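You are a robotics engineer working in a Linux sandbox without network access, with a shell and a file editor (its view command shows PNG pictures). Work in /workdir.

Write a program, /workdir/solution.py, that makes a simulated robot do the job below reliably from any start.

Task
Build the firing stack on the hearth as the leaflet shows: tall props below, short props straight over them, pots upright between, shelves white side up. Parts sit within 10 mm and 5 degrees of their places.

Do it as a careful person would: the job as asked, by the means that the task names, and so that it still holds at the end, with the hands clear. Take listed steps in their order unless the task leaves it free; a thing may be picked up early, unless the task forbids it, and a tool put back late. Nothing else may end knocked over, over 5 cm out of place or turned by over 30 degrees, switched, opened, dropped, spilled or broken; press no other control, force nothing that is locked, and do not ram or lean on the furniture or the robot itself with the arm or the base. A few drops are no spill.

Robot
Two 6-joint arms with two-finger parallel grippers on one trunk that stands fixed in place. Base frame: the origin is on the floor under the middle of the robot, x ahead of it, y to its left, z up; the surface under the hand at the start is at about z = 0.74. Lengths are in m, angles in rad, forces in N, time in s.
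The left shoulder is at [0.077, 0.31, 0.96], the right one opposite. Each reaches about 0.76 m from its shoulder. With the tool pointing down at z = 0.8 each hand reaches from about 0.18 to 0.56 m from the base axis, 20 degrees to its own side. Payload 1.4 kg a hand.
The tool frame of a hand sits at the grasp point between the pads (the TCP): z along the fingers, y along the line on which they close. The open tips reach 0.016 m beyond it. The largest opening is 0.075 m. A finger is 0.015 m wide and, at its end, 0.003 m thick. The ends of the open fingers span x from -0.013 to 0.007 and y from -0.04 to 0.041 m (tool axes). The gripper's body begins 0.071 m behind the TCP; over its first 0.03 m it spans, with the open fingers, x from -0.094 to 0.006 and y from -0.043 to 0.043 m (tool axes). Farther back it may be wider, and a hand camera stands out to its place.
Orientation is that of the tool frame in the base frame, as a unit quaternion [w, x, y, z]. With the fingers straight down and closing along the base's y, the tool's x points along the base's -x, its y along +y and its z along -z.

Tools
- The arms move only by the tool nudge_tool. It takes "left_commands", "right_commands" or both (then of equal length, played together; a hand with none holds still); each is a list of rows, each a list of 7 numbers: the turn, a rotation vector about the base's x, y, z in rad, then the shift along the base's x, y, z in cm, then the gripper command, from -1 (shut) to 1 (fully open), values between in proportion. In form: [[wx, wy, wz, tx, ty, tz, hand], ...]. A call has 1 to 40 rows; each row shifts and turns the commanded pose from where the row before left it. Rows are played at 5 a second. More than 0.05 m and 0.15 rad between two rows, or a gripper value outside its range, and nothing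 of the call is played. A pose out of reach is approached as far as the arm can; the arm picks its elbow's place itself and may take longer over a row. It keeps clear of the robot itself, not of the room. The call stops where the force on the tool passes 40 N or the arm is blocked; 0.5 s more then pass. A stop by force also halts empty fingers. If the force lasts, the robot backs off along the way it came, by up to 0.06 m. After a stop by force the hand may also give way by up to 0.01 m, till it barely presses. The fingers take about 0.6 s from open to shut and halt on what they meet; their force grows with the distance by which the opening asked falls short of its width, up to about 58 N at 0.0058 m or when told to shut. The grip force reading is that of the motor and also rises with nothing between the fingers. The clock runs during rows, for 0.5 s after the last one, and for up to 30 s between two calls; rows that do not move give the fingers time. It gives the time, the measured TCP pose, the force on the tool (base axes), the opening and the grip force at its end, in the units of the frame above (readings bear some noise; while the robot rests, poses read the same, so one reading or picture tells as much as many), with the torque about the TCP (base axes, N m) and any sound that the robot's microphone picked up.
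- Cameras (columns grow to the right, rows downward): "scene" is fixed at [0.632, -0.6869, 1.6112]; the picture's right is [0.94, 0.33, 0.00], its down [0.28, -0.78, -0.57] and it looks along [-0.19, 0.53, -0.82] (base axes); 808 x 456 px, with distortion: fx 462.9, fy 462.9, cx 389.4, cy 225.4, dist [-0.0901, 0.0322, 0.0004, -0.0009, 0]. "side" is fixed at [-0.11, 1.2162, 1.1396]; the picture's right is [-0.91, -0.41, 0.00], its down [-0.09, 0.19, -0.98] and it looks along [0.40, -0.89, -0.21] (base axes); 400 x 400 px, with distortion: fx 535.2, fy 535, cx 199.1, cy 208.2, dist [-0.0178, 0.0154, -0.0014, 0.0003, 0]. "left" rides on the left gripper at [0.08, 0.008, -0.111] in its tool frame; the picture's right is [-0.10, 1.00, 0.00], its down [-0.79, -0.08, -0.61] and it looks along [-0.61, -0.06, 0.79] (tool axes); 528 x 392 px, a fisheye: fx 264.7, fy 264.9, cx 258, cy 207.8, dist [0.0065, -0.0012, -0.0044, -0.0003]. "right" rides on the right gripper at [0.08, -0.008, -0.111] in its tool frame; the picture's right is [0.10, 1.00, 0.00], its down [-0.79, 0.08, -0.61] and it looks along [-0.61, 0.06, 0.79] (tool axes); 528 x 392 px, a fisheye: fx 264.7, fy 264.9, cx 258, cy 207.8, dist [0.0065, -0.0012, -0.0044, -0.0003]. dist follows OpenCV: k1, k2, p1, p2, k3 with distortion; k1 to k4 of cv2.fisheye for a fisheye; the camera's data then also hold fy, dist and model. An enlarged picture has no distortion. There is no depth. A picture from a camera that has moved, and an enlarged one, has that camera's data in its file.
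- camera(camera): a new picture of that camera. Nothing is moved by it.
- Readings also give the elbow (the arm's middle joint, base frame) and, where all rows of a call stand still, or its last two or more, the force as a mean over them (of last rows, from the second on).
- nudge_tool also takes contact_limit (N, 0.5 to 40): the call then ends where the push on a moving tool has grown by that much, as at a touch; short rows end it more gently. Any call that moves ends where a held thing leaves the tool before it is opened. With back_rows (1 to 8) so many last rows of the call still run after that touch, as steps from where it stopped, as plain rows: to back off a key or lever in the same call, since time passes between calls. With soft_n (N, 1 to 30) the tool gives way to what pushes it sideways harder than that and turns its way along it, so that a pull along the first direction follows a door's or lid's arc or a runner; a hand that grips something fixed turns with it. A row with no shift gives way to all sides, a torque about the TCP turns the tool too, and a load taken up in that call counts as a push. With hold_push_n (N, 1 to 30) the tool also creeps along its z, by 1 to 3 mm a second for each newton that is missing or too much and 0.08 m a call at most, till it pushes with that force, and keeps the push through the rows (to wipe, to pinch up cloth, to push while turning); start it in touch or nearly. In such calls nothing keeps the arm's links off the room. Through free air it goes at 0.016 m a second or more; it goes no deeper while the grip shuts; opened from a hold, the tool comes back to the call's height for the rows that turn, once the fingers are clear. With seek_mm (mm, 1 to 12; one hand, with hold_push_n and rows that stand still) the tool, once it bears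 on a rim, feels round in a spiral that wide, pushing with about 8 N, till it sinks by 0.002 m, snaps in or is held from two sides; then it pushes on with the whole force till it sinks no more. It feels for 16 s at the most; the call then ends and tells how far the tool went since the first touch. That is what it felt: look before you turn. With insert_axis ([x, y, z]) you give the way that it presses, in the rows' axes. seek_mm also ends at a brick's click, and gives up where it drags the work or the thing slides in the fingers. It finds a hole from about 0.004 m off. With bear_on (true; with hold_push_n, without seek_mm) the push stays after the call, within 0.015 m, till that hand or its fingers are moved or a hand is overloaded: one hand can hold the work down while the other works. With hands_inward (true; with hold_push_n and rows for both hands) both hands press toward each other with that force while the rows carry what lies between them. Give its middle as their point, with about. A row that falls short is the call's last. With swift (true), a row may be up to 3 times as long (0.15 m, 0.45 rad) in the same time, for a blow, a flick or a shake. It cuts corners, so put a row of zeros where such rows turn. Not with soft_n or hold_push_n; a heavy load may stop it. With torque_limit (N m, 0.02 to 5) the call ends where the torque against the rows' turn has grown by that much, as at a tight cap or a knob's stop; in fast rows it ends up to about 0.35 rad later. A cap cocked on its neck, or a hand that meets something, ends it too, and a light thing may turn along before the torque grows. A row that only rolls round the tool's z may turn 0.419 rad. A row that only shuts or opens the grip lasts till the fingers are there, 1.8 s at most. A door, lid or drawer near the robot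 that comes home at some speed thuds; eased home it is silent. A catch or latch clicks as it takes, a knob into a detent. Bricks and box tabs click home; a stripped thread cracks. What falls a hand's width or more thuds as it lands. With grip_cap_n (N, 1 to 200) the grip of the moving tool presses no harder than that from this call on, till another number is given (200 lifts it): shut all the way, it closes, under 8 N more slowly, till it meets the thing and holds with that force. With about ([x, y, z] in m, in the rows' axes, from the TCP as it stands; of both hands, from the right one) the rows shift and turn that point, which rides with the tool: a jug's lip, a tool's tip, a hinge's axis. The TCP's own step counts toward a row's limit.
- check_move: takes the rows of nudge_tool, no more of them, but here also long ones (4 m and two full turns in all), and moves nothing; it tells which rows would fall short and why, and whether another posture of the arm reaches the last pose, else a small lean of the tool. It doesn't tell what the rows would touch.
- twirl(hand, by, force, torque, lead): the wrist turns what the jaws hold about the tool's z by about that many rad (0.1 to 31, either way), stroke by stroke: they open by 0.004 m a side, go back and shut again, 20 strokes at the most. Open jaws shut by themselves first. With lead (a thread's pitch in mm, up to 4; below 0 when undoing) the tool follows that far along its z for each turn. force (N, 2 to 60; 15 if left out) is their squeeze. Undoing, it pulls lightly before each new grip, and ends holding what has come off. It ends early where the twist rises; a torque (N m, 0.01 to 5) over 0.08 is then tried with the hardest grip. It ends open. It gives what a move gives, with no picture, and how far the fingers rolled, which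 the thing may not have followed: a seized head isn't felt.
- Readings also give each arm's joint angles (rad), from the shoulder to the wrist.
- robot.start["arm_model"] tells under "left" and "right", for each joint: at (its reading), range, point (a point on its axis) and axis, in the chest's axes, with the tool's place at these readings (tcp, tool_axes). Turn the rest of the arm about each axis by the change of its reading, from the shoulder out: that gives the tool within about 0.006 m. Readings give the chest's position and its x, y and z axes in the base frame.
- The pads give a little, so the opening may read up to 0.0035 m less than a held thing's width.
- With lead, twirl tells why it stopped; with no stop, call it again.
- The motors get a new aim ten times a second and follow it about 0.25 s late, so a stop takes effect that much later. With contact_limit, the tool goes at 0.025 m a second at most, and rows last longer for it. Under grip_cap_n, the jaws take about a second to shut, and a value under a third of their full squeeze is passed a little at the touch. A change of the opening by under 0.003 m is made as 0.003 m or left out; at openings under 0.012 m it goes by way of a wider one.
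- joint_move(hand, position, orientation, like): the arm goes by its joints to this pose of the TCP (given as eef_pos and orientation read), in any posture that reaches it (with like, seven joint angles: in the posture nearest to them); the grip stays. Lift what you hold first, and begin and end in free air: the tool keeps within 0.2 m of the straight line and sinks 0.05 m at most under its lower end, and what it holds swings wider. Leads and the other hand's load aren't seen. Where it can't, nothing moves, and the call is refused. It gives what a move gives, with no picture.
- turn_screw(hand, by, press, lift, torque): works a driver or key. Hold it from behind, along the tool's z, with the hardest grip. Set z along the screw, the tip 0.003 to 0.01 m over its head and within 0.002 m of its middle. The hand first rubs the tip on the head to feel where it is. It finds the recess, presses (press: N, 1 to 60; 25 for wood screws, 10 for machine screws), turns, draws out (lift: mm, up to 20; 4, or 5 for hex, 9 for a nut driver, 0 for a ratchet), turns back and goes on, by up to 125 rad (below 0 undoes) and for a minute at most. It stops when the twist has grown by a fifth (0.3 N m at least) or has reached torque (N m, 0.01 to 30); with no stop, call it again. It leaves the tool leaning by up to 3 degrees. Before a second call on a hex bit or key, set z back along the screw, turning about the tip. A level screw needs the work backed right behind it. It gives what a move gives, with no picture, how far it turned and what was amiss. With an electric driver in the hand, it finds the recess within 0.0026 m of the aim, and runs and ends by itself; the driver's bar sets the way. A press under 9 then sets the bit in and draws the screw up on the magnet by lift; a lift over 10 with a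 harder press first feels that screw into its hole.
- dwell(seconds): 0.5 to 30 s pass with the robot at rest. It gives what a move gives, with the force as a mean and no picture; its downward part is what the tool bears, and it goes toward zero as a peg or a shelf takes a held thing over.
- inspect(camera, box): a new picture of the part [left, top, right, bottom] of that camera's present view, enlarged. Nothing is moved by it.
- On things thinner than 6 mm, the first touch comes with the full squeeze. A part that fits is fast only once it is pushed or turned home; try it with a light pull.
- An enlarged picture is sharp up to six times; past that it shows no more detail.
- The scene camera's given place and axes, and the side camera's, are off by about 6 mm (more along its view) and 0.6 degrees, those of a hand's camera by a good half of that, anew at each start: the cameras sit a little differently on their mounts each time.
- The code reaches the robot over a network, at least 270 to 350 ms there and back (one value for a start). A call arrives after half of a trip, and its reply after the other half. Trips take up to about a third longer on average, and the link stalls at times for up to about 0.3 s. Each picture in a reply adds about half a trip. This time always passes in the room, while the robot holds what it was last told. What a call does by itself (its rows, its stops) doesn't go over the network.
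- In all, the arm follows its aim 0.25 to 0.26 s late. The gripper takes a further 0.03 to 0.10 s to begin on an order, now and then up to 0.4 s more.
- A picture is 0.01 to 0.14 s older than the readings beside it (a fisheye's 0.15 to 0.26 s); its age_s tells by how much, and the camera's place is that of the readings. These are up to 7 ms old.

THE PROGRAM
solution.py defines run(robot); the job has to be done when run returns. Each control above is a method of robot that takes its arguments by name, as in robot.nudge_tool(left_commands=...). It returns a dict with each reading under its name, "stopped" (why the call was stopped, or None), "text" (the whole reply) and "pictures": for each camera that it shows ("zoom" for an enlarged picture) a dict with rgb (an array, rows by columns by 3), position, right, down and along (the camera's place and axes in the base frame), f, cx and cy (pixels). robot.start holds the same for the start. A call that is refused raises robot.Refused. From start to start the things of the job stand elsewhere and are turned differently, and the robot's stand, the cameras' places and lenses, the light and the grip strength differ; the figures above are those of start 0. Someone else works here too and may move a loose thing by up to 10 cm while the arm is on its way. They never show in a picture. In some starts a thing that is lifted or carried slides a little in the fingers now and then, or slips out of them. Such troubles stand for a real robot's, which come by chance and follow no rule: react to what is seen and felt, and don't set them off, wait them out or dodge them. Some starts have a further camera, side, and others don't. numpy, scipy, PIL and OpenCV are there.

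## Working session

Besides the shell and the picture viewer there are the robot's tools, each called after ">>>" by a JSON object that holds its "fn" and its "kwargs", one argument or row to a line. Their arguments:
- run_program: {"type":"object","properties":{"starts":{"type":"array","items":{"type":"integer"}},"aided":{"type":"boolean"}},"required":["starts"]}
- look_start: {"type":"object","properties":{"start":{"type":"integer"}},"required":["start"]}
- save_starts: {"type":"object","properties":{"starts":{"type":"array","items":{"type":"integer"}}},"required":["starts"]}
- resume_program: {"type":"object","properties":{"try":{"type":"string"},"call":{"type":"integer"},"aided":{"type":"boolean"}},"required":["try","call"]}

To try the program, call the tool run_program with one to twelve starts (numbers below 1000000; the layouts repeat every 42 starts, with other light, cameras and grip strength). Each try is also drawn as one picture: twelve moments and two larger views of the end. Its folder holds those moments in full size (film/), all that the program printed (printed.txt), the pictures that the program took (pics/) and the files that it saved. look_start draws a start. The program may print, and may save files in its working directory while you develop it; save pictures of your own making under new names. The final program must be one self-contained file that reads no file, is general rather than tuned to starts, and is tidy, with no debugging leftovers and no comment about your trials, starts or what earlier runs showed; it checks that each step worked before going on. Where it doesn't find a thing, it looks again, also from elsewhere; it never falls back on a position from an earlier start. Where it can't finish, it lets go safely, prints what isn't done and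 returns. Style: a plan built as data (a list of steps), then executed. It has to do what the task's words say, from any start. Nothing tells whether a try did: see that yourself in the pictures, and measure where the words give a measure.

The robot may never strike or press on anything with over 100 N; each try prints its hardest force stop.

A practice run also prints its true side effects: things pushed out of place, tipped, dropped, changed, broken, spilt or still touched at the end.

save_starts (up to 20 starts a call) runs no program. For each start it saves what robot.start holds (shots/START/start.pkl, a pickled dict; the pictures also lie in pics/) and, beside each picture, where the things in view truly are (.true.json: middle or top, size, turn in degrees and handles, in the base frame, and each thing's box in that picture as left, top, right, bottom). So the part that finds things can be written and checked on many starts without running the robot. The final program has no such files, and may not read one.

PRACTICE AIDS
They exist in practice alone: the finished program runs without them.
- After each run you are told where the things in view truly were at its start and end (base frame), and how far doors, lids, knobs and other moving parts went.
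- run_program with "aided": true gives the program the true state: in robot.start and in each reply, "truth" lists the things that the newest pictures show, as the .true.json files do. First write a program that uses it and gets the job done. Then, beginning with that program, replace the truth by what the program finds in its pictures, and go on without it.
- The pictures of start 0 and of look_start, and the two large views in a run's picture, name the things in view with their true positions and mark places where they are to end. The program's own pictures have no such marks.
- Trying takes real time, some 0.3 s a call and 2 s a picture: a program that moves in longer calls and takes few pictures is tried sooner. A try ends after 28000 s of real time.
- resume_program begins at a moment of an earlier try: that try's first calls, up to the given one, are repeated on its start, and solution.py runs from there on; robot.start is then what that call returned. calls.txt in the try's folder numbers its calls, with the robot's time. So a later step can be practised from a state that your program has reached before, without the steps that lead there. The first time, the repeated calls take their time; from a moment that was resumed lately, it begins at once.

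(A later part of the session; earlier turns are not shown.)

```bash
cd /workdir; wc -l src/*.py dev/dbg.py; cat src/a_head.py src/b_shapes.py src/b2_parts.py
```

```text
  106 src/a_head.py
   92 src/b2_parts.py
   92 src/b_shapes.py
  281 src/c_see.py
   74 src/d_arm.py
  195 src/e_motion.py
  239 src/f_map.py
  294 src/g_plan.py
  436 src/h_job.py
   73 dev/dbg.py
 1882 total
"""Build the kiln firing stack on the hearth, as the leaflet shows it.

The program keeps a map of the bench, fitted to the edges in its pictures.  Every picture of a hand
camera also tells where that hand truly is, which corrects the arm's model.  Grasps and paths are
searched against the map, and each part is steered onto its place by sight.
Lengths are in metres, angles in radians, and poses are 4 x 4 matrices in the base frame.
"""
import itertools
from contextlib import suppress
from dataclasses import dataclass
from functools import cached_property, partial
from typing import Callable

import cv2
import numpy as np
from scipy.spatial import ConvexHull
from scipy.spatial.transform import Rotation

MM = 1e-3
DEG = np.pi / 180
TABLE = 0.74
UP = np.array([0.0, 0.0, 1.0])
HANDS = ("left", "right")


# ---------------------------------------------------------------------------------------- geometry

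def norm(v):
    return np.linalg.norm(v, axis=-1)


def unit(v):
    return v / np.maximum(norm(v), 1e-12)[..., None]


def wrap(angle):
    return (angle + np.pi) % (2 * np.pi) - np.pi


def turn(vector):
    return Rotation.from_rotvec(vector).as_matrix()


def frame(position=(0, 0, 0), rotation=np.eye(3)):
    """One pose or a stack of poses."""
    position, rotation = np.asarray(position, float), np.asarray(rotation, float)
    pose = np.zeros(np.broadcast_shapes(position.shape[:-1], rotation.shape[:-2]) + (4, 4))
    pose[..., :3, :3], pose[..., :3, 3], pose[..., 3, 3] = rotation, position, 1
    return pose


def upright(position, yaw=0.0):
    return frame(position, turn(np.multiply.outer(yaw, UP)))


def inverse(pose):
    back = np.swapaxes(pose[..., :3, :3], -1, -2)
    return frame(-(back @ pose[..., :3, 3:])[..., 0], back)


def carry(pose, points):
    """Points (n x 3) given in a frame, or in each of a stack of frames, as base points."""
    return np.asarray(points) @ np.swapaxes(pose[..., :3, :3], -1, -2) + pose[..., None, :3, 3]


def nudged(pose, step):
    """The pose shifted by step[:3] and turned about its own origin by step[3:], in base axes."""
    step = np.asarray(step, float)
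    return frame(pose[..., :3, 3] + step[..., :3], turn(step[..., 3:]) @ pose[..., :3, :3])


def difference(pose, origin):
    """The step that takes origin to pose."""
    spin = Rotation.from_matrix(pose[..., :3, :3] @ np.swapaxes(origin[..., :3, :3], -1, -2))
    return np.concatenate([pose[..., :3, 3] - origin[..., :3, 3], spin.as_rotvec()], -1)


def shifted(pose, shift):
    return frame(pose[..., :3, 3] + shift, pose[..., :3, :3])


def level_with(pose, other):
    return shifted(pose, (other[2, 3] - pose[2, 3]) * UP)


def yaw_of(pose):
    return np.arctan2(pose[..., 1, 0], pose[..., 0, 0])


def tilt_of(pose):
    return np.arccos(np.clip(pose[..., 2, 2], -1, 1))


def polar(radius, angle, height=0.0):
    return np.array([radius * np.cos(angle), radius * np.sin(angle), height])


def spread(*sigmas):
    return np.diag(np.square(sigmas))


def pivoted(cov, pivot, position):
    """A covariance of shifts and turns in the pivot's frame, restated in base axes for a body at position."""
    axes = pivot[:3, :3]
    change = np.block([[axes, np.cross(axes.T, position - pivot[:3, 3]).T], [np.zeros((3, 3)), axes]])
    return change @ cov @ change.T


# ------------------------------------------------------------------------------------------ shapes

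COLOURS = {
    "table": (125, 125, 121), "hand": (42, 38, 35), "paper": (205, 198, 182),
    "prop": (185, 140, 82), "prop top": (230, 192, 145), "prop bore": (120, 80, 42),
    "beaker": (102, 124, 142), "beaker rim": (172, 198, 218), "beaker inside": (78, 98, 116),
    "bowl": (142, 102, 90), "bowl rim": (218, 168, 153), "bowl inside": (168, 122, 110),
    "vase": (116, 136, 100), "vase rim": (145, 165, 125), "vase inside": (50, 60, 36),
    "shelf": (230, 223, 212), "shelf edge": (145, 104, 54),
    "hearth": (230, 211, 178), "hearth edge": (152, 136, 106), "band": (74, 69, 60),
    "ring": (185, 140, 82), "ring top": (220, 172, 115), "spot": (231, 225, 218),
    "pat": (118, 66, 38), "pat top": (172, 104, 68),
    "yellow cone": (160, 142, 66), "white cone": (172, 166, 154), "pink cone": (172, 128, 132),
}
COLOUR_INDEX = {name: i for i, name in enumerate(COLOURS)}
LOG_COLOURS = np.log(np.array(list(COLOURS.values()), float))


class Lathe:
    """A solid of revolution.  The profile lists (radius, height, colour up to the next point) in mm."""

    def __init__(self, profile, at=(0, 0, 0)):
        self.at = np.array(at, float)
        self.r, self.z = np.array([p[:2] for p in profile], float).T * MM
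        self.colours = np.array([COLOUR_INDEX[p[2]] for p in profile[:-1]])
        self.corners = self.at + [polar(r, a * DEG, z) for r, z in zip(self.r, self.z) for a in range(0, 360, 15)]

    def hit(self, origin, rays):
        """Distance and colour of the first surface along each ray."""
        o = origin - self.at
        r0, z0, rise, run = self.r[:-1], self.z[:-1], np.diff(self.z), np.diff(self.r)
        dx, dy, dz = rays.T[:, :, None]
        flat = rise == 0
        slope = run / np.where(flat, 1, rise)
        a, b = r0 + slope * (o[2] - z0), slope * dz
        qa, qb, qc = dx * dx + dy * dy - b * b, o[0] * dx + o[1] * dy - a * b, o[:2] @ o[:2] - a * a
        with np.errstate(invalid="ignore", divide="ignore"):
            root = np.sqrt(qb * qb - qa * qc)
            t = np.where(flat, (z0 - o[2]) / dz, np.stack([-qb - root, -qb + root]) / qa)
            part = np.where(flat, (np.hypot(o[0] + t * dx, o[1] + t * dy) - r0) / run, (o[2] + t * dz - z0) / rise)
            t = np.where((t > 0) & (part >= 0) & (part <= 1), t, np.inf).min(0)
        return t.min(1), self.colours[t.argmin(1)]

    def edges(self, eye, spacing):
        """Points and tangents of the circles and of the outline as seen from the eye."""
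        eye = eye - self.at
        points, tangents = [], []
        for r, z in zip(self.r, self.z):
            if r > 0:
                a = np.linspace(0, 2 * np.pi, int(np.clip(2 * np.pi * r / spacing, 12, 160)), endpoint=False)
                points.append(np.c_[r * np.cos(a), r * np.sin(a), 0 * a + z])
                tangents.append(np.c_[-np.sin(a), np.cos(a), 0 * a])
        for r, z, run, rise in zip(self.r, self.z, np.diff(self.r), np.diff(self.z)):
            cosine = (r + run / rise * (eye[2] - z)) / (norm(eye[:2]) + 1e-9) if rise > 0 else 1
            if abs(cosine) < 1:
                count = int(np.clip(rise / spacing, 1, 30))
                part = (np.arange(count) + 0.5) / count
                for a in np.arctan2(eye[1], eye[0]) + np.array([-1, 1]) * np.arccos(cosine):
                    line = np.array([run * np.cos(a), run * np.sin(a), rise])
                    points.append([r * np.cos(a), r * np.sin(a), z] + np.outer(part, line))
                    tangents.append(np.tile(unit(line), (count, 1)))
        return np.vstack(points) + self.at, np.vstack(tangents)


class Block:
    """A convex solid, given by its corners in mm."""

    def __init__(self, corners, colour, top=None):
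        self.corners = np.array(corners, float) * MM
        hull = ConvexHull(self.corners)
        self.normals, self.offsets = hull.equations[:, :3], hull.equations[:, 3]
        self.colours = np.where(self.normals[:, 2] > 0.9, COLOUR_INDEX[top or colour], COLOUR_INDEX[colour])
        self.lines = [self.corners[np.delete(hull.simplices[i], k)]
                      for i, others in enumerate(hull.neighbors) for k, j in enumerate(others)
                      if i < j and self.normals[i] @ self.normals[j] < 0.9999]

    def hit(self, origin, rays):
        rate = rays @ self.normals.T
        t = -(self.normals @ origin + self.offsets) / np.where(rate == 0, 1e-12, rate)
        entries = np.where(rate < 0, t, -np.inf)
        enter, leave = entries.max(1), np.where(rate >= 0, t, np.inf).min(1)
        return np.where((enter < leave) & (enter > 0), enter, np.inf), self.colours[entries.argmax(1)]

    def edges(self, eye, spacing):
        points, tangents = [], []
        for a, b in self.lines:
            count = int(np.clip(norm(b - a) / spacing, 1, 30))
            points.append(a + np.outer((np.arange(count) + 0.5) / count, b - a))
            tangents.append(np.tile(unit(b - a), (count, 1)))
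        return np.vstack(points), np.vstack(tangents)


@dataclass
class Shape:
    parts: list
    radius: float
    height: float

    @property
    def bound(self):
        return np.hypot(self.radius, self.height / 2) + MM

    @cached_property
    def corners(self):
        return np.vstack([part.corners for part in self.parts])


def pot(name, outside, wall, bevel):
    """A turned pot from the (radius, height) points of its outside; its rim is a ridge."""
    lip, height = outside[-1]
    profile = [(r, z, name) for r, z in [(0, 0), *outside[:-1]]]
    profile += [(lip, height - bevel, name + " rim"), (lip - wall / 2, height, name + " rim")]
    profile += [(r - wall, np.clip(z, wall, height - bevel), name + " inside") for r, z in outside[::-1]] + [(0, wall)]
    return Shape([Lathe(profile)], max(r for r, _ in outside) * MM, height * MM)


def tube(radius, bore, height, bevel, side, top, inside):
    profile = [(bore, 0, side), (radius - bevel, 0, side), (radius, bevel, side), (radius, height - bevel, side),
               (radius - bevel, height, top), (bore, height, inside), (bore, 0)]
    return Shape([Lathe(profile)], radius * MM, height * MM)


def box(xs, ys, zs):
    return list(itertools.product(xs, ys, zs))


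# Sections of a finger in the tool frame (mm): z, least x, thickness, set-back of the inner face.
FINGER = np.array([(16.6, -3.4, 2.5, 0), (10, -10.4, 3.8, 0), (-8, -25.6, 6.7, 0.3), (-24, -40, 13, 1.4),
                   (-42, -56, 20.6, 1.8), (-58, -94, 24, 1.8)])
FINGER_EDGE = 7.0
FULL_OPENING = 75.2 * MM


def hand_shape(opening, whole=True):
    """The two fingers and, if whole, a rough body behind them."""
    inner = opening / 2 / MM
    blocks = [Block([(x, side * (inner + y), z) for z, least, thick, back in pair for x, y in
                     ((least, back), (least, back + thick / 2), (FINGER_EDGE, back), (FINGER_EDGE, thick))], "hand")
              for side in (-1, 1) for pair in zip(FINGER, FINGER[1:])]
    return Shape(blocks + [Block(box((-96, 8), (-62, 62), (-92, -56)), "hand")] * whole, 0.16, 0.0)


HEARTH_HEIGHT = 40 * MM
CIRCLE = 54 * MM                        # rings, white spots and all that stands over them lie on this circle


def hearth_shape():
    """The x axis points to the ring at the back."""
    slab = Lathe([(108, 0, "hearth edge"), (108, 6, "band"), (108, 26, "hearth edge"), (108, 37, "hearth"),
                  (106, 40, "hearth"), (0, 40)])
    ring = [(19, 0, "ring"), (18, 5, "ring top"), (15, 5, "ring"), (13.3, 0)]
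    rings = [Lathe(ring, polar(CIRCLE, a * DEG, HEARTH_HEIGHT)) for a in (0, 120, 240)]
    spots = [Lathe([(22, 0.2, "spot"), (0, 0.2)], polar(CIRCLE, a * DEG, HEARTH_HEIGHT)) for a in (60, 180, 300)]
    return Shape([slab] + rings + spots, 108 * MM, 45 * MM)


def cone_pack_shape():
    """The x axis runs along the clay pat, from the yellow cone to the pink one."""
    pat = Block([(x * (22 - a), y * (10 - b), z) for x in (-1, 1) for y in (-1, 1)
                 for a, b in ((0.3, 2), (2, 0.3)) for z in (0.5, 11.8)], "pat", "pat top")
    cones = [Block([polar(r, a * DEG, z) + (x + lean, 0, 0) for r, z, lean in ((5.3, 11, 0), (1.1, 49.8, 5))
                    for a in (0, 120, 240)], colour)
             for x, colour in ((-13, "yellow cone"), (0, "white cone"), (13, "pink cone"))]
    return Shape([pat] + cones, 24 * MM, 50 * MM)


SHAPES = {
    "hearth": hearth_shape(),
    "tall prop": tube(12.45, 5, 75, 1, "prop", "prop top", "prop bore"),
    "short prop": tube(12.45, 5, 45, 1, "prop", "prop top", "prop bore"),
    "shelf": tube(81.5, 26.6, 10, 0.6, "shelf edge", "shelf", "shelf edge"),
    "beaker": pot("beaker", [(17.1, 0), (19.8, 5.6), (22.3, 60)], 3.2, 0.5),
    "bowl": pot("bowl", [(14.3, 0), (22.5, 12.4), (23.9, 32)], 3, 1.1),
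    "vase": pot("vase", [(15.8, 0), (22.6, 17.1), (22.8, 32.6), (12, 52.2), (12.8, 62)], 3, 1.1),
    "cone pack": cone_pack_shape(),
    "leaflet": Shape([Block([(x, y, z) for y in (-220, 220) for x, z in ((0, 0), (154, 246), (157, 244), (3, 0))],
                            "paper")], 0.27, 0.246),
}


def is_round(kind):
    return kind not in ("cone pack", "hearth", "leaflet")
```

```bash
cd /workdir; cat src/c_see.py src/d_arm.py
```

```text
# ------------------------------------------------------------------------------------------ seeing

FIXED = np.zeros((6, 6))
LENS_FIELD = 1.03
SHADE_BLIND = np.eye(3) - 0.7 / 3       # counts a change of hue for more than a change of brightness


class Thing:
    """Something on the map: its kind, the pose of the middle of its foot, and that pose's covariance."""

    def __init__(self, kind, pose, cov=FIXED, shape=None):
        self.kind, self.pose, self.cov = kind, pose, cov
        self.shape = shape or SHAPES[kind]

    @property
    def position(self):
        return self.pose[:3, 3]

    @property
    def middle(self):
        return carry(self.pose, [[0, 0, self.shape.height / 2]])[0]

    @property
    def corners(self):
        return carry(self.pose, self.shape.corners)

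    @property
    def stands(self):
        return tilt_of(self.pose) < 1e-4

    def leeway(self, shift, spin):
        """The covariance of its being off by that much; a thing that stands keeps its height and stays upright."""
        if self.stands:
            return spread(shift, shift, 0, 0, 0, 0 if is_round(self.kind) else spin)
        return pivoted(spread(shift, shift, shift / 2, spin, spin, spin), frame(self.middle), self.position)


class View:
    """A picture with its lens, the believed pose of its camera, and what rides along with that camera."""

    def __init__(self, picture):
        self.image = cv2.GaussianBlur(np.asarray(picture["rgb"], np.float32), (0, 0), 0.6)
        self.size = np.array(self.image.shape[1::-1])
        axes = np.column_stack([picture[key] for key in ("right", "down", "along")])
        self.given = frame(picture["position"], Rotation.from_matrix(axes).as_matrix())
        self.pose, self.cov, self.riders, self.blurs = self.given, FIXED, [], {}
        self.focal = np.array([picture["f"], picture.get("fy", picture["f"])], float)
        self.centre = np.array([picture["cx"], picture["cy"]], float)
        self.model, self.dist = picture.get("model"), picture.get("dist")
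        self.enlarged = self.dist is None
        self.murk = 25 if self.enlarged else 8      # brightness below which changes count for less

    def project(self, points, pose=None):
        """Pixels of base points; far outside the picture for points behind the camera."""
        x, y, z = np.moveaxis(carry(inverse(self.pose if pose is None else pose), points), -1, 0)
        r, k = np.hypot(x, y) + 1e-12, self.dist
        angle = np.arctan2(r, z)
        if self.model == "fisheye":
            a2 = angle * angle
            scale = angle * (1 + a2 * (k[0] + a2 * (k[1] + a2 * (k[2] + a2 * k[3])))) / r
            u, v = x * scale, y * scale
        else:
            u, v = x / np.maximum(z, 1e-6), y / np.maximum(z, 1e-6)
            if k is not None:
                r2 = u * u + v * v
                scale = 1 + r2 * (k[0] + r2 * (k[1] + r2 * k[4]))
                u, v = (u * scale + 2 * k[2] * u * v + k[3] * (r2 + 2 * u * u),
                        v * scale + 2 * k[3] * u * v + k[2] * (r2 + 2 * v * v))
        return np.where((angle < LENS_FIELD)[..., None], np.stack([u, v], -1) * self.focal + self.centre, -1e3)

    def shows(self, pixels, margin=3):
        return np.all((pixels > margin) & (pixels < self.size - 1 - margin), -1)

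    def softened(self, width):
        """The logarithm of the picture, blurred for comparing colours that many pixels to each side of an edge."""
        if width not in self.blurs:
            logs = np.log(cv2.GaussianBlur(self.image, (0, 0), 0.5 * width) + self.murk)
            self.blurs[width] = logs @ SHADE_BLIND.astype(np.float32)
        return self.blurs[width]


def sample(image, pixels):
    """Bilinear values of an image at an array (n x m x 2) of pixels."""
    pixels = np.asarray(pixels, np.float32)
    return np.concatenate([cv2.remap(image, pixels[i:i + 30000], None, cv2.INTER_LINEAR,
                                     borderMode=cv2.BORDER_REPLICATE) for i in range(0, len(pixels), 30000)])


def cast(things, eye, rays):
    """Distance, colour and owner (index into things, or -1) of what each ray meets first."""
    depth = np.full(len(rays), np.inf)
    colour, owner = np.zeros(len(rays), int), np.full(len(rays), -1)
    for index, thing in enumerate(things):
        to = thing.middle - eye
        near = np.flatnonzero(to @ to - np.maximum(rays @ to, 0) ** 2 < thing.shape.bound ** 2)
        if len(near):
            origin, local = carry(inverse(thing.pose), [eye])[0], rays[near] @ thing.pose[:3, :3]
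            for part in thing.shape.parts:
                t, c = part.hit(origin, local)
                first = t < depth[near]
                depth[near[first]], colour[near[first]], owner[near[first]] = t[first], c[first], index
    return depth, colour, owner


class Outline:
    """The edges that the wanted things should show in a view, with the change of colour across each."""

    def __init__(self, view, things, wanted, spacing=4.0):
        scene = list(things) + [rider for rider in view.riders if rider not in things]
        eye = view.pose[:3, 3]
        points, tangents, owners = [np.zeros((0, 3))], [np.zeros((0, 3))], [np.zeros(0, int)]
        for thing in wanted:
            step = spacing * norm(thing.middle - eye) / view.focal[0]
            for part in thing.shape.parts:
                p, t = part.edges(carry(inverse(thing.pose), [eye])[0], step)
                points.append(carry(thing.pose, p))
                tangents.append(t @ thing.pose[:3, :3].T)
                owners.append(np.full(len(p), scene.index(thing)))
        points, tangents, owners = (np.concatenate(a) for a in (points, tangents, owners))
        keep = view.shows(view.project(points))
        points, tangents, owners = points[keep], tangents[keep], owners[keep]

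        rays, distance = unit(points - eye), norm(points - eye)
        across = unit(np.cross(rays, tangents)) / view.focal[0]
        (d0, c0, o0), (d1, c1, o1) = (cast(scene, eye, unit(rays + s * across)) for s in (-0.03, 0.03))
        keep = ((c0 != c1) | (o0 != o1)) & ((o0 == owners) | (o1 == owners))
        keep &= np.abs(np.minimum(d0, d1) - distance) < 4 * MM
        shaded_anew = np.array([tilt_of(thing.pose) > 25 * DEG for thing in scene])[owners] & (o0 == o1)
        points, tangents, owners, rays, across, c0, c1, any_colour = (
            a[keep] for a in (points, tangents, owners, rays, across, c0, c1, shaded_anew | view.enlarged))
        wide0, wide1 = (cast(scene, eye, unit(rays + s * across))[1] for s in (-1.7, 1.7))
        contrast = (LOG_COLOURS[wide1] - LOG_COLOURS[wide0]) @ SHADE_BLIND

        pixels = view.project(points)
        along = unit(view.project(points + 1e-5 * tangents) - pixels)
        normals = np.c_[-along[:, 1], along[:, 0]]
        normals *= np.sign(np.sum(normals * (view.project(points + 0.1 * across) - pixels), 1))[:, None]
        keep = (norm(contrast) > 0.09) | any_colour & (wide0 != wide1)
        self.points, self.pixels, self.normals = points[keep], pixels[keep], normals[keep]
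        self.contrast, self.any_colour = contrast[keep], any_colour[keep]
        self.clean = ((wide0 == c0) & (wide1 == c1))[keep]
        self.owners = np.array([wanted.index(thing) if thing in wanted else -1 for thing in scene])[owners[keep]]

    def likeness(self, change):
        """How well changes of colour (n x m x 3) agree with the expected ones; about 1 for a good match."""
        size, way = np.maximum(norm(self.contrast), 0.01)[:, None], unit(self.contrast)[:, None]
        agreed = np.sum(change * way, -1)
        score = (agreed - 0.5 * norm((change - agreed[..., None] * way) @ SHADE_BLIND)) / size
        score[self.any_colour] = norm(change[self.any_colour]) / 0.16 - 0.15
        return score

    def search(self, view, reach):
        """Offset (pixels, along the normal) of the best edge within reach of each point; nan if none."""
        offsets = np.arange(-reach - 1.5, reach + 1.51, 0.5)
        strip = sample(view.image, self.pixels[:, None] + offsets[:, None] * self.normals[:, None])
        change = (strip[:, 4:] - strip[:, :-4]) / (strip.mean(1, keepdims=True) + view.murk) @ SHADE_BLIND
        score, offsets = self.likeness(change), offsets[2:-2]
        before, here, after = score[:, :-2], score[:, 1:-1], score[:, 2:]
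        peaks = (here >= before) & (here > after) & (here > 0.15)
        merit = np.where(peaks, np.minimum(here, 0.7) * np.exp(-0.5 * (offsets[1:-1] / reach) ** 2), 0)
        rows, best = np.arange(len(score)), merit.argmax(1)
        a, b, c = before[rows, best], here[rows, best], after[rows, best]
        fine = 0.25 * (a - c) / np.minimum(a - 2 * b + c, -1e-9)
        return np.where(merit[rows, best] > 0, offsets[1:-1][best] + fine, np.nan)

    def match(self, view, pixels, width):
        """Mean agreement of the picture with the outline laid at each of several sets (m x n x 2) of pixels."""
        width = max(1.5, round(2 * width) / 2)
        logs = view.softened(width)
        pixels, side = np.swapaxes(pixels, 0, 1), width * self.normals[:, None]
        score = np.clip(self.likeness(sample(logs, pixels + side) - sample(logs, pixels - side)), -0.3, 0.8)
        return np.mean(score * view.shows(pixels), 0)


def fit(views, things, wanted, reaches):
    """Move the cameras and the wanted things, within their covariances, till their edges lie on the pictures'.

    Returns for each view and thing the count of expected edge points and of those that were found, and
    the covariance of each camera and thing after the fit.
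    """
    bodies = list(views) + list(wanted)
    priors = [body.pose for body in bodies]
    stiffness = [np.linalg.inv(body.cov + 1e-14 * np.eye(6)) for body in bodies]
    for reach in reaches:
        rows, misses, sigmas, tallies = [], [], [], []
        for v, view in enumerate(views):
            seen = [t for t in wanted if t in view.riders or not any(t in other.riders for other in views)]
            outline = Outline(view, things, seen)
            if not len(outline.points):
                continue
            miss = outline.search(view, reach)
            slope = np.stack([np.sum((view.project(outline.points + 1e-5 * axis) - outline.pixels)
                                     * outline.normals, 1) / 1e-5 for axis in np.eye(3)], 1)
            row, sigma = np.zeros((len(miss), 6 * len(bodies))), np.where(outline.clean, 0.5, 1.2)
            for k, thing in enumerate(seen):
                own, at = outline.owners == k, 6 * bodies.index(thing)
                row[own, at:at + 6] = np.c_[slope[own], np.cross(outline.points[own] - thing.position, slope[own])]
                if thing not in view.riders:
                    lever = outline.points[own] - view.pose[:3, 3]
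                    row[own, 6 * v:6 * v + 6] = -np.c_[slope[own], np.cross(lever, slope[own])]
                sigma[own] *= np.sqrt(1 + own.sum() / 40)
                tallies.append((view, thing, sum(map(len, misses)) + np.flatnonzero(own)))
            rows.append(row), misses.append(miss), sigmas.append(sigma)
        rows, misses = np.vstack(rows + [np.zeros((0, 6 * len(bodies)))]), np.concatenate(misses + [[]])
        sigmas, found = np.concatenate(sigmas + [[]]), np.isfinite(misses)
        misses = np.where(found, misses, 0)
        normal, pull = np.zeros((6 * len(bodies),) * 2), np.zeros(6 * len(bodies))
        for i, body in enumerate(bodies):
            normal[6 * i:6 * i + 6, 6 * i:6 * i + 6] = stiffness[i]
            pull[6 * i:6 * i + 6] = stiffness[i] @ difference(priors[i], body.pose)
        step = np.zeros(len(pull))
        for scale in np.geomspace(reach, max(0.2 * reach, 0.6), 5):
            weight = found / (1 + ((misses - rows @ step) / scale) ** 2) ** 2 / sigmas ** 2
            information = normal + rows.T @ (weight[:, None] * rows)
            step = np.linalg.solve(information, pull + rows.T @ (weight * misses))
        for i, body in reversed(list(enumerate(bodies))):
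            moved = nudged(body.pose, step[6 * i:6 * i + 6])
            if body in views:
                ride = moved @ inverse(body.pose)
                for rider in body.riders:
                    rider.pose = ride @ rider.pose
                    if rider in wanted:
                        priors[bodies.index(rider)] = ride @ priors[bodies.index(rider)]
            body.pose = moved
    good = found & (np.abs(misses - rows @ step) < 1.3)
    support = {(view, thing): (len(own), int(good[own].sum())) for view, thing, own in tallies}
    cov = np.linalg.inv(information)
    return support, {body: cov[6 * i:6 * i + 6, 6 * i:6 * i + 6] for i, body in enumerate(bodies)}


def align(view, things, wanted, pivot, span, step):
    """Turn the camera about the pivot, by up to span about each axis, to where the outline matches best."""
    outline = Outline(view, things, wanted, spacing=7.0)
    if not len(outline.points):
        return
    ticks = np.arange(-round(span / step), round(span / step) + 1) * step
    spins = np.array([s for s in itertools.product(ticks, repeat=3) if norm(np.array(s)) < 1.15 * span])
    rides = frame(pivot, turn(spins)) @ frame(-pivot)
    score = outline.match(view, view.project(outline.points, rides @ view.pose), 0.55 * step * view.focal[0])
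    ride = rides[score.argmax()]
    for body in [view] + view.riders:
        body.pose = ride @ body.pose


def tally(support, things):
    """Expected and found edge points of some things, over all the views of a fit."""
    return np.sum([(0, 0)] + [counts for (_, thing), counts in support.items() if thing in things], 0)


def borne_out(support, things, share=0.55, least=14):
    expected, found = tally(support, things)
    return found >= max(least, share * expected)


SLIDES = np.array([(x * MM, 0, z * MM, 0, swing * DEG, 0) for x in range(-20, 21, 2)
                   for z in range(-8, 33, 2) for swing in range(-28, 29, 4)])


def track_load(view, things, part, tool):
    """Fit the held part to an enlarged view, allowing for a slide or a swing between the pads."""
    def oddness(poses):
        step = difference(poses @ frame(part.shape.height / 2 * UP), believed @ frame(part.shape.height / 2 * UP))
        drop = np.maximum(-step[..., 2:3], 0)
        return 12 * norm(step[..., :3] + drop * UP) + 3 * drop[..., 0] + 0.7 * norm(step[..., 3:])

    believed, guesses = part.pose, [part.pose]
    outline = Outline(view, things, [part], spacing=9.0)
    if len(outline.points):
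        moves = tool @ nudged(np.eye(4), SLIDES) @ inverse(tool)
        scores = outline.match(view, view.project(carry(moves, outline.points)), 3.5) - 0.4 * oddness(moves @ believed)
        for _ in range(5):
            guesses.append(moves[scores.argmax()] @ believed)
            scores[norm((SLIDES - SLIDES[scores.argmax()]) * (1, 1, 1, 0, 0.03, 0)) < 4 * MM] = -1
    part.cov = pivoted(spread(0.7 * MM, 0.4 * MM, 0.7 * MM, 0.4 * DEG, 0.6 * DEG, 0.4 * DEG), tool, part.position)
    results = [(0.35, believed)]
    for part.pose in guesses:
        expected, found = tally(fit([view], things, [part], [6, 4, 3, 2])[0], [part])
        results.append((found / (expected + 10) - oddness(part.pose) + 0.07 * (len(results) == 1), part.pose))
    part.cov, part.pose = FIXED, max(results, key=lambda result: result[0])[1]


# -------------------------------------------------------------------------------------- kinematics
# Joints are kept in one form for both arms: heading, shoulder, elbow, wrist pitch, wrist yaw, roll.

UPPER_ARM, FOREARM, FOREARM_BEND, WRIST, SHOULDER_OFFSET = 0.264, 0.2523, 0.2402, 0.074, 0.02
TOOL_OFFSET = np.array([0.044, 0.0, 0.1663])
TOOL_DOWN = np.diag([-1.0, 1.0, -1.0])
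JOINT_LOW = np.array([-2.0, -1.536, 0.5, -1.536, -1.536, -2.059])
JOINT_HIGH = np.array([2.0, 2.059, 3.054, 1.536, 1.536, 2.059])


def side_of(hand):
    return 1 if hand == "left" else -1


def shoulder_of(hand):
    return np.array([0.06, 0.3 * side_of(hand), 0.96])


def joints_from(reading, hand):
    q, side = reading[hand + "_joint angles"], side_of(hand)
    return np.array([-side * q[0], q[1], q[3], q[4], side * (q[5] - np.pi / 2), side * q[6]])


def tool_axes(yaw, pitch, roll=0.0):
    """The tool pointing down, then leant forward by pitch and headed to yaw; the camera trails it."""
    angles = np.stack(np.broadcast_arrays(yaw, -np.asarray(pitch), roll), -1)
    return Rotation.from_euler("ZYX", angles.reshape(-1, 3)).as_matrix().reshape(angles.shape + (3,)) @ TOOL_DOWN


def forward(hand, joints):
    """The tool's pose, and the places of shoulder, elbow, wrist pitch joint and wrist centre."""
    heading, shoulder, elbow, pitch, yaw, roll = np.moveaxis(np.asarray(joints), -1, 0)
    out = np.stack([np.cos(heading), np.sin(heading), 0 * heading], -1)
    places = [shoulder_of(hand) + SHOULDER_OFFSET * out]
    for length, angle in ((UPPER_ARM, shoulder), (FOREARM, shoulder + elbow - FOREARM_BEND),
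                          (WRIST, shoulder + elbow + pitch)):
        places.append(places[-1] + length * (np.sin(angle)[..., None] * out + np.cos(angle)[..., None] * UP))
    axes = tool_axes(heading, np.pi - shoulder - elbow - pitch, yaw) @ upright(0 * out, -roll)[..., :3, :3]
    return frame(places[-1] + axes @ TOOL_OFFSET, axes), np.stack(places, -2)


def solve(hand, pose):
    """Joints for a tool pose.  Where it is out of reach they lie beyond their limits."""
    axes = pose[..., :3, :3]
    centre = pose[..., :3, 3] - axes @ TOOL_OFFSET - shoulder_of(hand)
    heading = np.arctan2(centre[..., 1], centre[..., 0])
    local = upright(0 * centre, -heading)[..., :3, :3] @ axes
    lean = np.arctan2(local[..., 0, 2], local[..., 2, 2]) % (2 * np.pi)
    yaw = np.arcsin(np.clip(local[..., 1, 2], -1, 1))
    roll = np.arctan2(-local[..., 1, 0], local[..., 1, 1])
    out = norm(centre[..., :2]) - SHOULDER_OFFSET - WRIST * np.sin(lean)
    up = centre[..., 2] - WRIST * np.cos(lean)
    cosine = (out ** 2 + up ** 2 - UPPER_ARM ** 2 - FOREARM ** 2) / (2 * UPPER_ARM * FOREARM)
    bend = np.arccos(np.clip(cosine, -1, 1))
    shoulder = np.arctan2(out, up) - np.arctan2(FOREARM * np.sin(bend), UPPER_ARM + FOREARM * np.cos(bend))
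    elbow = bend + FOREARM_BEND
    return np.stack([heading, shoulder, elbow, lean - shoulder - elbow, yaw, roll], -1)


def room(joints):
    """How far the joints are from their nearest limit; the elbow's counts less, as it fades near full stretch."""
    return np.minimum((joints - JOINT_LOW) * [1, 1, 0.5, 1, 1, 1], JOINT_HIGH - joints).min(-1)


def levers(joints):
    """The lever (m) by which the hand's weight pulls on each joint."""
    _, shoulder, elbow, pitch, yaw, _ = np.moveaxis(joints, -1, 0)
    lean, hand = shoulder + elbow + pitch, 0.07
    on_pitch = (WRIST + hand * np.cos(yaw)) * np.sin(lean)
    on_elbow = on_pitch + FOREARM * np.sin(shoulder + elbow - FOREARM_BEND)
    on_shoulder = on_elbow + UPPER_ARM * np.sin(shoulder)
    return np.stack([0 * yaw, on_shoulder, on_elbow, on_pitch, hand * np.cos(lean) * np.sin(yaw), 0 * yaw], -1)
```

```bash
cd /workdir; cat src/e_motion.py src/f_map.py
```

```text
# ------------------------------------------------------------------------------------------ moving

class Trouble(Exception):
    """Something did not work this time; the step may be tried again."""


# What the readings leave out: joint offsets, give (rad per m of lever), the arm's stand, its camera's seat.
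ERROR_MEAN = np.r_[np.zeros(6), (0, 0.03, 0, 0.06, 0.14, 0), np.zeros(12)]
ERROR_SPREAD = np.r_[np.array([0.7, 0.7, 0.7, 3.5, 2.5, 3.5]) * DEG, (0, 0.01, 0.02, 0.03, 0.06, 0),
                     (0.02, 0.02, 0.015), np.array([0.5, 0.8, 2.0]) * DEG, (0.003, 0.004, 0.006), [0.4 * DEG] * 3]
ERROR_DRIFT = np.r_[(0.002, 0.001, 0.001, 0.002, 0.002, 0.003), np.zeros(18)]
CAMERA_NOISE = spread(*[0.3 * MM] * 3, *[0.05 * DEG] * 3)
SOFTNESS = np.array([0, 0.0094, 0.018, 0.085, 0.079, 0.109])    # of the joints, in rad per N m
SHELF_WEIGHT, PART_WEIGHT = 3.4, 0.55


class Arm:
    """One arm: where its fingers truly are, as learnt from its camera, and the calls that move them."""

    def __init__(self, robot, hand):
        self.robot, self.hand = robot, hand
        self.read(robot.start)
        self.aim, self.opening = self.joints, FULL_OPENING
        self.held = self.in_hand = self.lost = None
        read_pose = forward(hand, self.joints)[0]
        self.bracket = self.mount = inverse(read_pose) @ View(robot.start["pictures"][hand]).given
        self.errors, self.doubt, self.mounts = ERROR_MEAN, spread(*ERROR_SPREAD), []
        self.learn(read_pose, spread(*[8 * MM] * 3, 1, 1, 1), inverse(self.bracket))

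    def read(self, reply):
        self.joints, self.width = joints_from(reply, self.hand), reply[self.hand + "_width"]
        return reply

    # ---- the model

    def camera_at(self, joints, errors):
        offsets, give, stand, seat = np.split(errors, 4, -1)
        flange = forward(self.hand, joints + offsets + give * levers(joints))[0]
        return nudged(np.eye(4), stand) @ flange @ self.bracket @ nudged(np.eye(4), seat)

    def tool_at(self, joints):
        return self.camera_at(joints, self.errors) @ inverse(self.mount)

    @property
    def tool(self):
        return self.tool_at(self.joints)

    def joints_for(self, pose):
        """The joint readings at which the tool is truly at this pose."""
        offsets, give, stand, seat = np.split(self.errors, 4)
        back = self.mount @ inverse(self.bracket @ nudged(np.eye(4), seat))
        bent = solve(self.hand, inverse(nudged(np.eye(4), stand)) @ pose @ back)
        return bent - offsets - give * levers(bent - offsets - give * levers(bent - offsets))

    def sag(self, joints):
        """How far the joints fall short of their aim under the weight of the held part."""
        if not self.held:
            return 0 * joints
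        tools = forward(self.hand, joints[..., None, :] + 1e-6 * np.eye(7, 6, -1))[0]
        heights = carry(tools @ self.in_hand, [self.held.shape.height / 2 * UP])[..., 0, 2]
        weight = SHELF_WEIGHT if self.held.kind == "shelf" else PART_WEIGHT
        return weight * SOFTNESS * (heights[..., :1] - heights[..., 1:]) / 1e-6

    def linear(self, errors, ahead=np.eye(4)):
        """The camera's pose under these errors, and how it changes with each of them."""
        poses = self.camera_at(self.joints, errors + 1e-6 * np.eye(25, 24, -1)) @ ahead
        return poses[0], difference(poses[1:], poses[0]).T / 1e-6

    def learn(self, pose, cov, ahead=np.eye(4)):
        """Kalman update of the errors from a measured pose of the camera, or of a frame ahead of it."""
        errors = self.errors
        for _ in range(3):
            expected, slope = self.linear(errors, ahead)
            gain = self.doubt @ slope.T @ np.linalg.inv(slope @ self.doubt @ slope.T + cov + CAMERA_NOISE)
            errors = self.errors + gain @ (difference(pose, expected) + slope @ (errors - self.errors))
        self.errors, self.doubt = errors, self.doubt - gain @ slope @ self.doubt

    # ---- the camera

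    def view(self):
        """A new picture, with the camera where the arm's model expects it."""
        view = View(self.robot.camera(camera=self.hand)["pictures"][self.hand])
        self.doubt = self.doubt + spread(*ERROR_DRIFT)
        view.pose, slope = self.linear(self.errors)
        view.cov = 4 * (slope @ self.doubt @ slope.T + CAMERA_NOISE)
        view.riders = [Thing("hand", self.tool, shape=hand_shape(self.width))]
        if self.held:
            self.held.pose, self.held.cov = self.tool @ self.in_hand, FIXED
            view.riders.append(self.held)
        return view

    def enlarge(self, view, thing):
        """An enlarged picture of a thing in the view that was just taken."""
        pixels = np.clip(view.project(thing.corners), 0, view.size)
        middle, half = (pixels.min(0) + pixels.max(0)) / 2, np.clip(np.ptp(pixels, axis=0).max() / 2 + 30, 85, 170)
        middle = np.clip(middle, half, view.size - 1 - half)
        reply = self.robot.inspect(camera=self.hand, box=[int(edge) for edge in (*middle - half, *middle + half)])
        close = View(reply["pictures"]["zoom"])
        close.pose, close.riders = view.pose @ inverse(view.given) @ close.given, view.riders
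        return close

    def measure_fingers(self, view):
        """Find the open fingers in a picture, which tells how the camera sits on this hand."""
        hand = view.riders[0]
        fingers = Thing("hand", view.pose @ inverse(self.mount), spread(*[5 * MM] * 3, *[0.3 * DEG] * 3),
                        hand_shape(self.width, whole=False))
        cov, view.cov, view.riders = view.cov, FIXED, [fingers]
        if borne_out(fit([view], [], [fingers], [10, 8, 5, 3, 2])[0], [fingers], 0.3, 40):
            self.mounts.append(difference(inverse(fingers.pose) @ view.pose, self.bracket))
            self.mount = nudged(self.bracket, np.median(self.mounts, 0))
        hand.pose, view.cov, view.riders = view.pose @ inverse(self.mount), cov, [hand]

    # ---- the moves

    def play(self, steps, **options):
        """Play steps of the tool, then rest a moment."""
        grip = -1.0 if self.held else 2 * self.opening / FULL_OPENING - 1
        rows = np.array([[*step[3:], *step[:3] * 100, grip] for step in np.vstack([steps, np.zeros(6)])]).tolist()
        for first in range(0, len(rows), 40):
            try:
                reply = self.robot.nudge_tool(**{self.hand + "_commands": rows[first:first + 40]}, **options)
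                stopped = self.read(reply)["stopped"]
            except self.robot.Refused as refusal:
                stopped = str(refusal)
            if stopped:
                self.aim = self.joints
            if self.held and (self.width < 12 * MM or "left the tool" in (stopped or "")):
                self.held.pose, self.lost, self.held = self.tool @ self.in_hand, self.held, None
                raise Trouble(f"the {self.hand} hand has lost the {self.lost.kind}")
            if stopped:
                raise Trouble(f"the {self.hand} arm was stopped: {stopped}")

    def lead(self, legs, stride):
        """Lead the motors' aim along legs, each a run of joint angles, easing in and out of each."""
        stride, spin = (min(stride, 0.03), 0.11) if self.held else (stride, 0.14)
        marks = [self.aim[None]]
        for leg in legs:
            leg = np.vstack([marks[-1][-1], leg])
            poses = forward(self.hand, leg)[0]
            steps = difference(poses[1:], poses[:-1])
            effort = np.r_[0, np.cumsum(np.maximum(norm(steps[:, :3]) / stride, norm(steps[:, 3:]) / spin))]
            time = np.linspace(0, 1, int(1.6 * effort[-1]) + 2)[1:]
            eased = effort[-1] * time ** 2 * (3 - 2 * time)
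            marks.append(np.column_stack([np.interp(eased, effort, angles) for angles in leg.T]))
        poses = forward(self.hand, np.vstack(marks))[0]
        self.aim = marks[-1][-1]
        self.play(difference(poses[1:], poses[:-1]))

    def follow(self, legs):
        """Go through free air along legs, each a run of joint readings."""
        self.lead([leg - self.sag(leg) for leg in legs], 0.045)
        if norm(difference(self.tool_at(legs[-1][-1]), self.tool)[:3]) > 0.025:
            self.relax()
            raise Trouble(f"the {self.hand} arm was held up on its way")
        self.aim = self.joints - self.sag(self.joints)

    def glide(self, goal, stride=0.02):
        """Move the tool a short way, straight to a pose."""
        way = np.linspace(0, 1, 9)[1:, None] * difference(goal, self.tool)
        joints = self.joints_for(nudged(self.tool, way))
        if room(joints[-1]) < -0.02:
            raise Trouble(f"the {self.hand} arm does not reach there")
        self.lead([joints + self.aim - self.joints], stride)

    def settle(self, goal, across, along):
        """Work off what the joints' friction leaves, till the tool is that near to the goal, across and in height."""
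        for _ in range(6):
            miss = difference(goal, self.tool)
            if norm(miss[:2]) < across and abs(miss[2]) < along and norm(miss[3:]) < 1.2 * DEG:
                break
            self.glide(nudged(self.tool, 0.8 * miss))

    def lower(self, goal):
        """Go down to the goal in short steps, or till something holds the tool up.  Returns the height left."""
        behind, left = 0.0, self.tool[2, 3] - goal[2, 3]
        while left > 0.4 * MM and behind < 6 * MM:
            step = np.clip(left + MM, 2 * MM, 12 * MM if behind < 3 * MM else 3 * MM)
            self.glide(shifted(goal, (left - step) * UP) if left > 4 * MM else shifted(self.tool, -step * UP), 0.005)
            before, left = left, self.tool[2, 3] - goal[2, 3]
            behind = 0.8 * behind + step - (before - left)
        return left

    def relax(self):
        """Aim at where the arm is, so that it neither presses on anything nor holds it up."""
        self.lead([self.joints[None]], 0.01)

    def open(self, opening):
        self.opening, self.held = min(opening, FULL_OPENING), None
        self.play(np.zeros((1, 6)))

    def shut(self, part, force):
        self.held = part
        self.play(np.zeros((3, 6)), grip_cap_n=force)


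# ----------------------------------------------------------------------------------------- the map

BENCH_FRONT, BENCH_BACK, BENCH_SIDE = -0.20, 0.32, 0.68     # where parts may be, from the hearth's middle
BATTEN = 14 * MM                                            # a loose shelf lies on a batten this high
STOCK = {"shelf": 2, "tall prop": 3, "short prop": 3, "beaker": 3, "bowl": 3, "vase": 1, "cone pack": 1}
POTS = {"beaker": 87.4, "bowl": 86, "vase": 89.3}           # and the tilt (degrees) at which each lies on its side
STANDING, FALLEN, LEANING = 1, 2, 3                         # how many kinds of stance a search takes in


def lattice(xs, ys, step):
    x, y = np.meshgrid(np.arange(xs[0], xs[1] + 1e-9, step), np.arange(ys[0], ys[1] + 1e-9, step))
    return np.c_[x.ravel(), y.ravel(), 0 * x.ravel()]


def laid(kind, tilts, yaw_step):
    """Poses of a part that touches the bench at these tilts (degrees), with its middle over the origin."""
    rolls = [0] if is_round(kind) else [0, 90, 180, 270]
    angles = [(yaw, tilt, roll) for tilt in tilts for roll in rolls
              for yaw in range(0, 360, yaw_step if tilt % 180 else 360)]
    rotations = Rotation.from_euler("ZYZ", angles, degrees=True).as_matrix()
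    feet = -rotations[:, :, 2] * SHAPES[kind].height / 2
    feet[:, 2] = TABLE - (rotations[:, 2] @ SHAPES[kind].corners.T).min(1)
    return frame(feet, rotations)


def stances(kind, manner=STANDING):
    """The poses, over the origin, in which a kind may stand on the bench, lie on it, or lean on something."""
    if manner == STANDING:
        yaws = {"cone pack": range(0, 360, 15), "hearth": range(-60, 60, 10), "leaflet": range(-21, 22, 3)}
        return upright([0, 0, TABLE + BATTEN * (kind == "shelf")], np.array(yaws.get(kind, [0])) * DEG)
    if kind in POTS:
        return laid(kind, (POTS[kind], 180) if manner == FALLEN else (20, 45, 68, 115, 150), 20)
    tilts = {"shelf": ([0], [7, 15, 25, 40]), "cone pack": ([90], [35])}.get(kind, ([90], [15, 35, 55, 73]))
    return laid(kind, tilts[manner == LEANING], 20)


def end_for_end(part):
    return part.pose @ frame(part.shape.height * UP, TOOL_DOWN)


def scan(view, kind, stance, spots, step):
    """How well the picture shows that kind, in that stance, at each of the spots."""
    scores = np.zeros(len(spots))
    tiles = np.unique(np.floor(spots[:, :2] / 0.1), axis=0, return_inverse=True)[1].ravel()
    for tile in range(tiles.max(initial=-1) + 1):
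        inside = np.flatnonzero(tiles == tile)
        middle = spots[inside].mean(0)
        probe = Thing(kind, shifted(stance, middle))
        outline = Outline(view, [probe], [probe], spacing=np.clip(250 * probe.shape.bound, 7, 14))
        if len(outline.points) >= 10:
            pixels = view.project(outline.points + (spots[inside] - middle)[:, None])
            width = 0.55 * step * view.focal[0] / norm(probe.middle - view.pose[:3, 3])
            scores[inside] = outline.match(view, pixels, width)
    return scores


def sightings(view, kind, poses, spots, step, count):
    """The best few separate guesses at where a thing of that kind is, over the given poses and spots."""
    scores = np.array([scan(view, kind, pose, spots, step) for pose in poses])
    guesses = []
    while len(guesses) < count and scores.max(initial=0) > 0.2:
        stance, spot = np.unravel_index(scores.argmax(), scores.shape)
        guesses.append(Thing(kind, shifted(poses[stance], spots[spot])))
        guesses[-1].cov = guesses[-1].leeway(1.5 * step, 0.15)
        alike = poses[:, :3, 2] @ poses[stance, :3, 2] > 0.85
        scores[np.ix_(alike, norm(spots - spots[spot]) < SHAPES[kind].radius)] = 0
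    return guesses


class Bench:
    """The map of the hearth, the leaflet and the parts, kept up to date from pictures."""

    def __init__(self):
        self.things, self.hearth = [], None
        self.missed = []                # parts that are no longer where they were last known
        self.battens = []               # where the loose shelves lay

    @property
    def parts(self):
        return [thing for thing in self.things if thing.kind in STOCK]

    def of_kind(self, kind):
        return [thing for thing in self.things if thing.kind == kind]

    def lacking(self):
        return [kind for kind, count in STOCK.items() if len(self.of_kind(kind)) < count]

    def forget(self, part):
        if part in self.things:
            self.things.remove(part)
            self.missed.append(part)

    def covered(self, thing):
        return any(shelf.stands and shelf.position[2] > thing.middle[2]
                   and norm(shelf.position[:2] - thing.middle[:2]) < shelf.shape.radius
                   for shelf in self.of_kind("shelf"))

    def floor_at(self, spots):
        """The height of the topmost level surface at each spot."""
        floor = np.full(len(spots), TABLE)
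        for slab, height in [(self.hearth, HEARTH_HEIGHT)] + [(s, s.shape.height) for s in self.of_kind("shelf")]:
            over = slab.stands & (norm(spots[:, :2] - slab.position[:2]) < slab.shape.radius)
            floor[over] = np.maximum(floor[over], slab.position[2] + height)
        return floor

    def in_sight(self, view):
        return [thing for thing in self.things if thing.kind != "leaflet"
                and norm(thing.middle - view.pose[:3, 3]) < 0.55 and view.shows(view.project([thing.middle]), -60)[0]]

    def register(self, view, arm):
        """Fit the view and the things that it shows to each other, and let the arm learn from it.

        Parts that are plainly not there are forgotten.  Returns the fit's support, which is empty if it failed.
        """
        wanted, prior = self.in_sight(view), view.pose
        before = {thing: thing.pose for thing in wanted + view.riders}
        doubt = np.sqrt(np.diag(view.cov)[3:].max())
        for span in (0, 3 * DEG) if doubt < 1.5 * DEG else (min(2 * doubt, 10 * DEG),):
            if span:
                align(view, self.things, wanted, arm.tool[:3, 3], span, span / 8)
            support, covs = fit([view], self.things, wanted, [9, 6, 3, 2, 2] if span else [6, 3, 2])
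            if borne_out(support, wanted, 0.4, 30):
                arm.learn(view.pose, covs[view])
                break
            view.pose, support = prior, {}
            for thing, pose in before.items():
                thing.pose = pose
        for thing in wanted:
            expected, found = tally(support, [thing])
            if borne_out(support, [thing]) and thing is not self.hearth:
                thing.cov = covs[thing] + thing.leeway(0.3 * MM, 0.3 * DEG)
            else:
                thing.pose = before[thing]
            if found < 0.25 * expected - 7 and thing is not self.hearth and not self.covered(thing):
                self.forget(thing)
        view.cov = FIXED
        return support

    def find_hearth(self, view, arm):
        """Search a view of a still uncorrected camera for the hearth, trying it at several tilts."""
        prior, pivot, tries = view.pose, arm.tool[:3, 3], []
        spots = lattice((0.3, 0.7), (-0.22, 0.22), 0.01)
        for spin in itertools.product((0, -4 * DEG, 4 * DEG), (0, -4 * DEG, 4 * DEG), [0]):
            view.pose = frame(pivot, turn(spin)) @ frame(-pivot) @ prior
            for guess in sightings(view, "hearth", upright([[0, 0, TABLE]]), spots, 0.01, 1):
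                guess.cov = guess.leeway(0.015, 0.15)
                fit([view], [guess], [guess], [10, 7, 4])
                near = guess.position * [1, 1, 0] + lattice((-0.002, 0.002), (-0.002, 0.002), 0.002)
                for hearth in sightings(view, "hearth", stances("hearth"), near, 0.004, 1):
                    hearth.cov = hearth.leeway(0.02, 1 * DEG)
                    support, _ = fit([view], [hearth], [hearth], [6, 4, 2, 2])
                    if borne_out(support, [hearth], 0.6, 120):
                        tries.append((tally(support, [hearth])[1], hearth, view.pose))
        if tries:
            _, self.hearth, view.pose = max(tries, key=lambda entry: entry[0])
            self.hearth.cov = FIXED
            self.things.append(self.hearth)

    def find_leaflet(self, view):
        spots = lattice((0.14, 0.32), (-0.2, 0.2), 0.012) + self.hearth.position * [1, 1, 0]
        for guess in sightings(view, "leaflet", stances("leaflet"), spots, 0.012, 1):
            if borne_out(fit([view], self.things + [guess], [guess], [9, 5, 3])[0], [guess], 0.4, 30):
                guess.cov = FIXED
                self.things.append(guess)

    def free_spots(self, view, kind, step, manners, near):
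        """Shifts from the origin on the bench to spots that the view shows and that no known thing takes up."""
        spots = lattice((BENCH_FRONT, BENCH_BACK), (-BENCH_SIDE, BENCH_SIDE), step) + self.hearth.position * [1, 1, 0]
        if near is not None:
            spots = spots[norm(spots[:, :2] - near[:2]) < 0.2]
        if manners > STANDING:
            spots[:, 2] = self.floor_at(spots) - TABLE
        eye, middles = view.pose[:3, 3], spots + (TABLE + SHAPES[kind].height / 2) * UP
        keep = view.shows(view.project(middles), 12) & (norm(middles - eye) < 0.5)
        radius = min(SHAPES[kind].radius, 0.025) if manners > STANDING else SHAPES[kind].radius
        for thing in self.parts + [self.hearth]:
            keep &= ((norm(middles[:, :2] - thing.middle[:2]) > 0.8 * (thing.shape.radius + radius))
                     | (spots[:, 2] + TABLE > thing.middle[2]))
        spots, middles = spots[keep], middles[keep]
        return spots[cast(self.things + view.riders, eye, unit(middles - eye))[0] > norm(middles - eye)]

    def try_out(self, views, guess):
        """Fit a guess to the views.  Returns its merit, or None if they do not bear it out."""
        scene = self.things + [guess]
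        fit(views[:1], scene, [guess], [4, 2])
        if not guess.stands:
            guess.cov = guess.leeway(8 * MM, 0.15)
            fit(views, scene, [guess], [7, 5, 3])
            if guess.kind.endswith("prop") and tilt_of(guess.pose) > np.pi / 2:
                guess.pose = end_for_end(guess)
            if tilt_of(guess.pose) < 4 * DEG:
                (x, y, z), floor = guess.position, self.floor_at(guess.position[None])[0]
                guess.pose = upright((x, y, floor if abs(z - floor) < 4 * MM else z), yaw_of(guess.pose))
        guess.cov = guess.leeway(3 * MM, 0.1)
        support, covs = fit(views, scene, [guess], [3, 2, 2])
        guess.cov = covs[guess] + guess.leeway(1 * MM, 1 * DEG)
        if borne_out(support, [guess], 0.55, 25) and guess.corners[:, 2].min() > TABLE - 5 * MM:
            return tally(support, [guess]) @ (-2, 3)
        return None

    def discover(self, views, manners=STANDING, near=None):
        """Add to the map the lacking parts that the first view shows and that all the views bear out."""
        guesses = [Thing(part.kind, part.pose, part.leeway(4 * MM, 0.1)) for part in self.missed]
        for kind in self.lacking():
            step = {"shelf": 8 * MM, "cone pack": 5 * MM}.get(kind, 4 * MM)
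            spots = self.free_spots(views[0], kind, step, manners, near)
            for manner in range(STANDING, manners + 1):
                count = STOCK[kind] + 2 if manner == STANDING else 10
                guesses += sightings(views[0], kind, stances(kind, manner), spots, step, count)
        merits = {guess: self.try_out(views, guess) for guess in guesses}
        added = []
        for guess in sorted((guess for guess in guesses if merits[guess] is not None), key=merits.get, reverse=True):
            apart = all(norm(guess.middle - part.middle) > 0.8 * (guess.shape.radius + part.shape.radius)
                        for part in added)
            if apart and (manners == STANDING or guess.kind in self.lacking()):
                if borne_out(fit(views, self.things + [guess], [guess], [2])[0], [guess], 0.55, 25):
                    added.append(guess)
                    self.things.append(guess)
        return added

    def adjust(self, views):
        """Fit all the views and parts together, and drop the parts that they do not bear out."""
        parts = self.parts
        for part in parts:
            part.cov = part.leeway(3 * MM, 0.15)
        for view in views:
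            view.cov = spread(*[3 * MM] * 3, *[0.5 * DEG] * 3)
        support, covs = fit(views, self.things, parts + [self.hearth], [3, 2, 2])
        for view in views:
            view.cov = FIXED
        for part in parts:
            part.cov = covs[part] + part.leeway(0.7 * MM, 1 * DEG)
        parts.sort(key=lambda part: -tally(support, [part]) @ (-2, 3))
        for i, part in enumerate(parts):
            surplus = sum(better.kind == part.kind for better in parts[:i]) >= STOCK[part.kind]
            if surplus or not borne_out(support, [part], 0.5, 25):
                self.things.remove(part)
```

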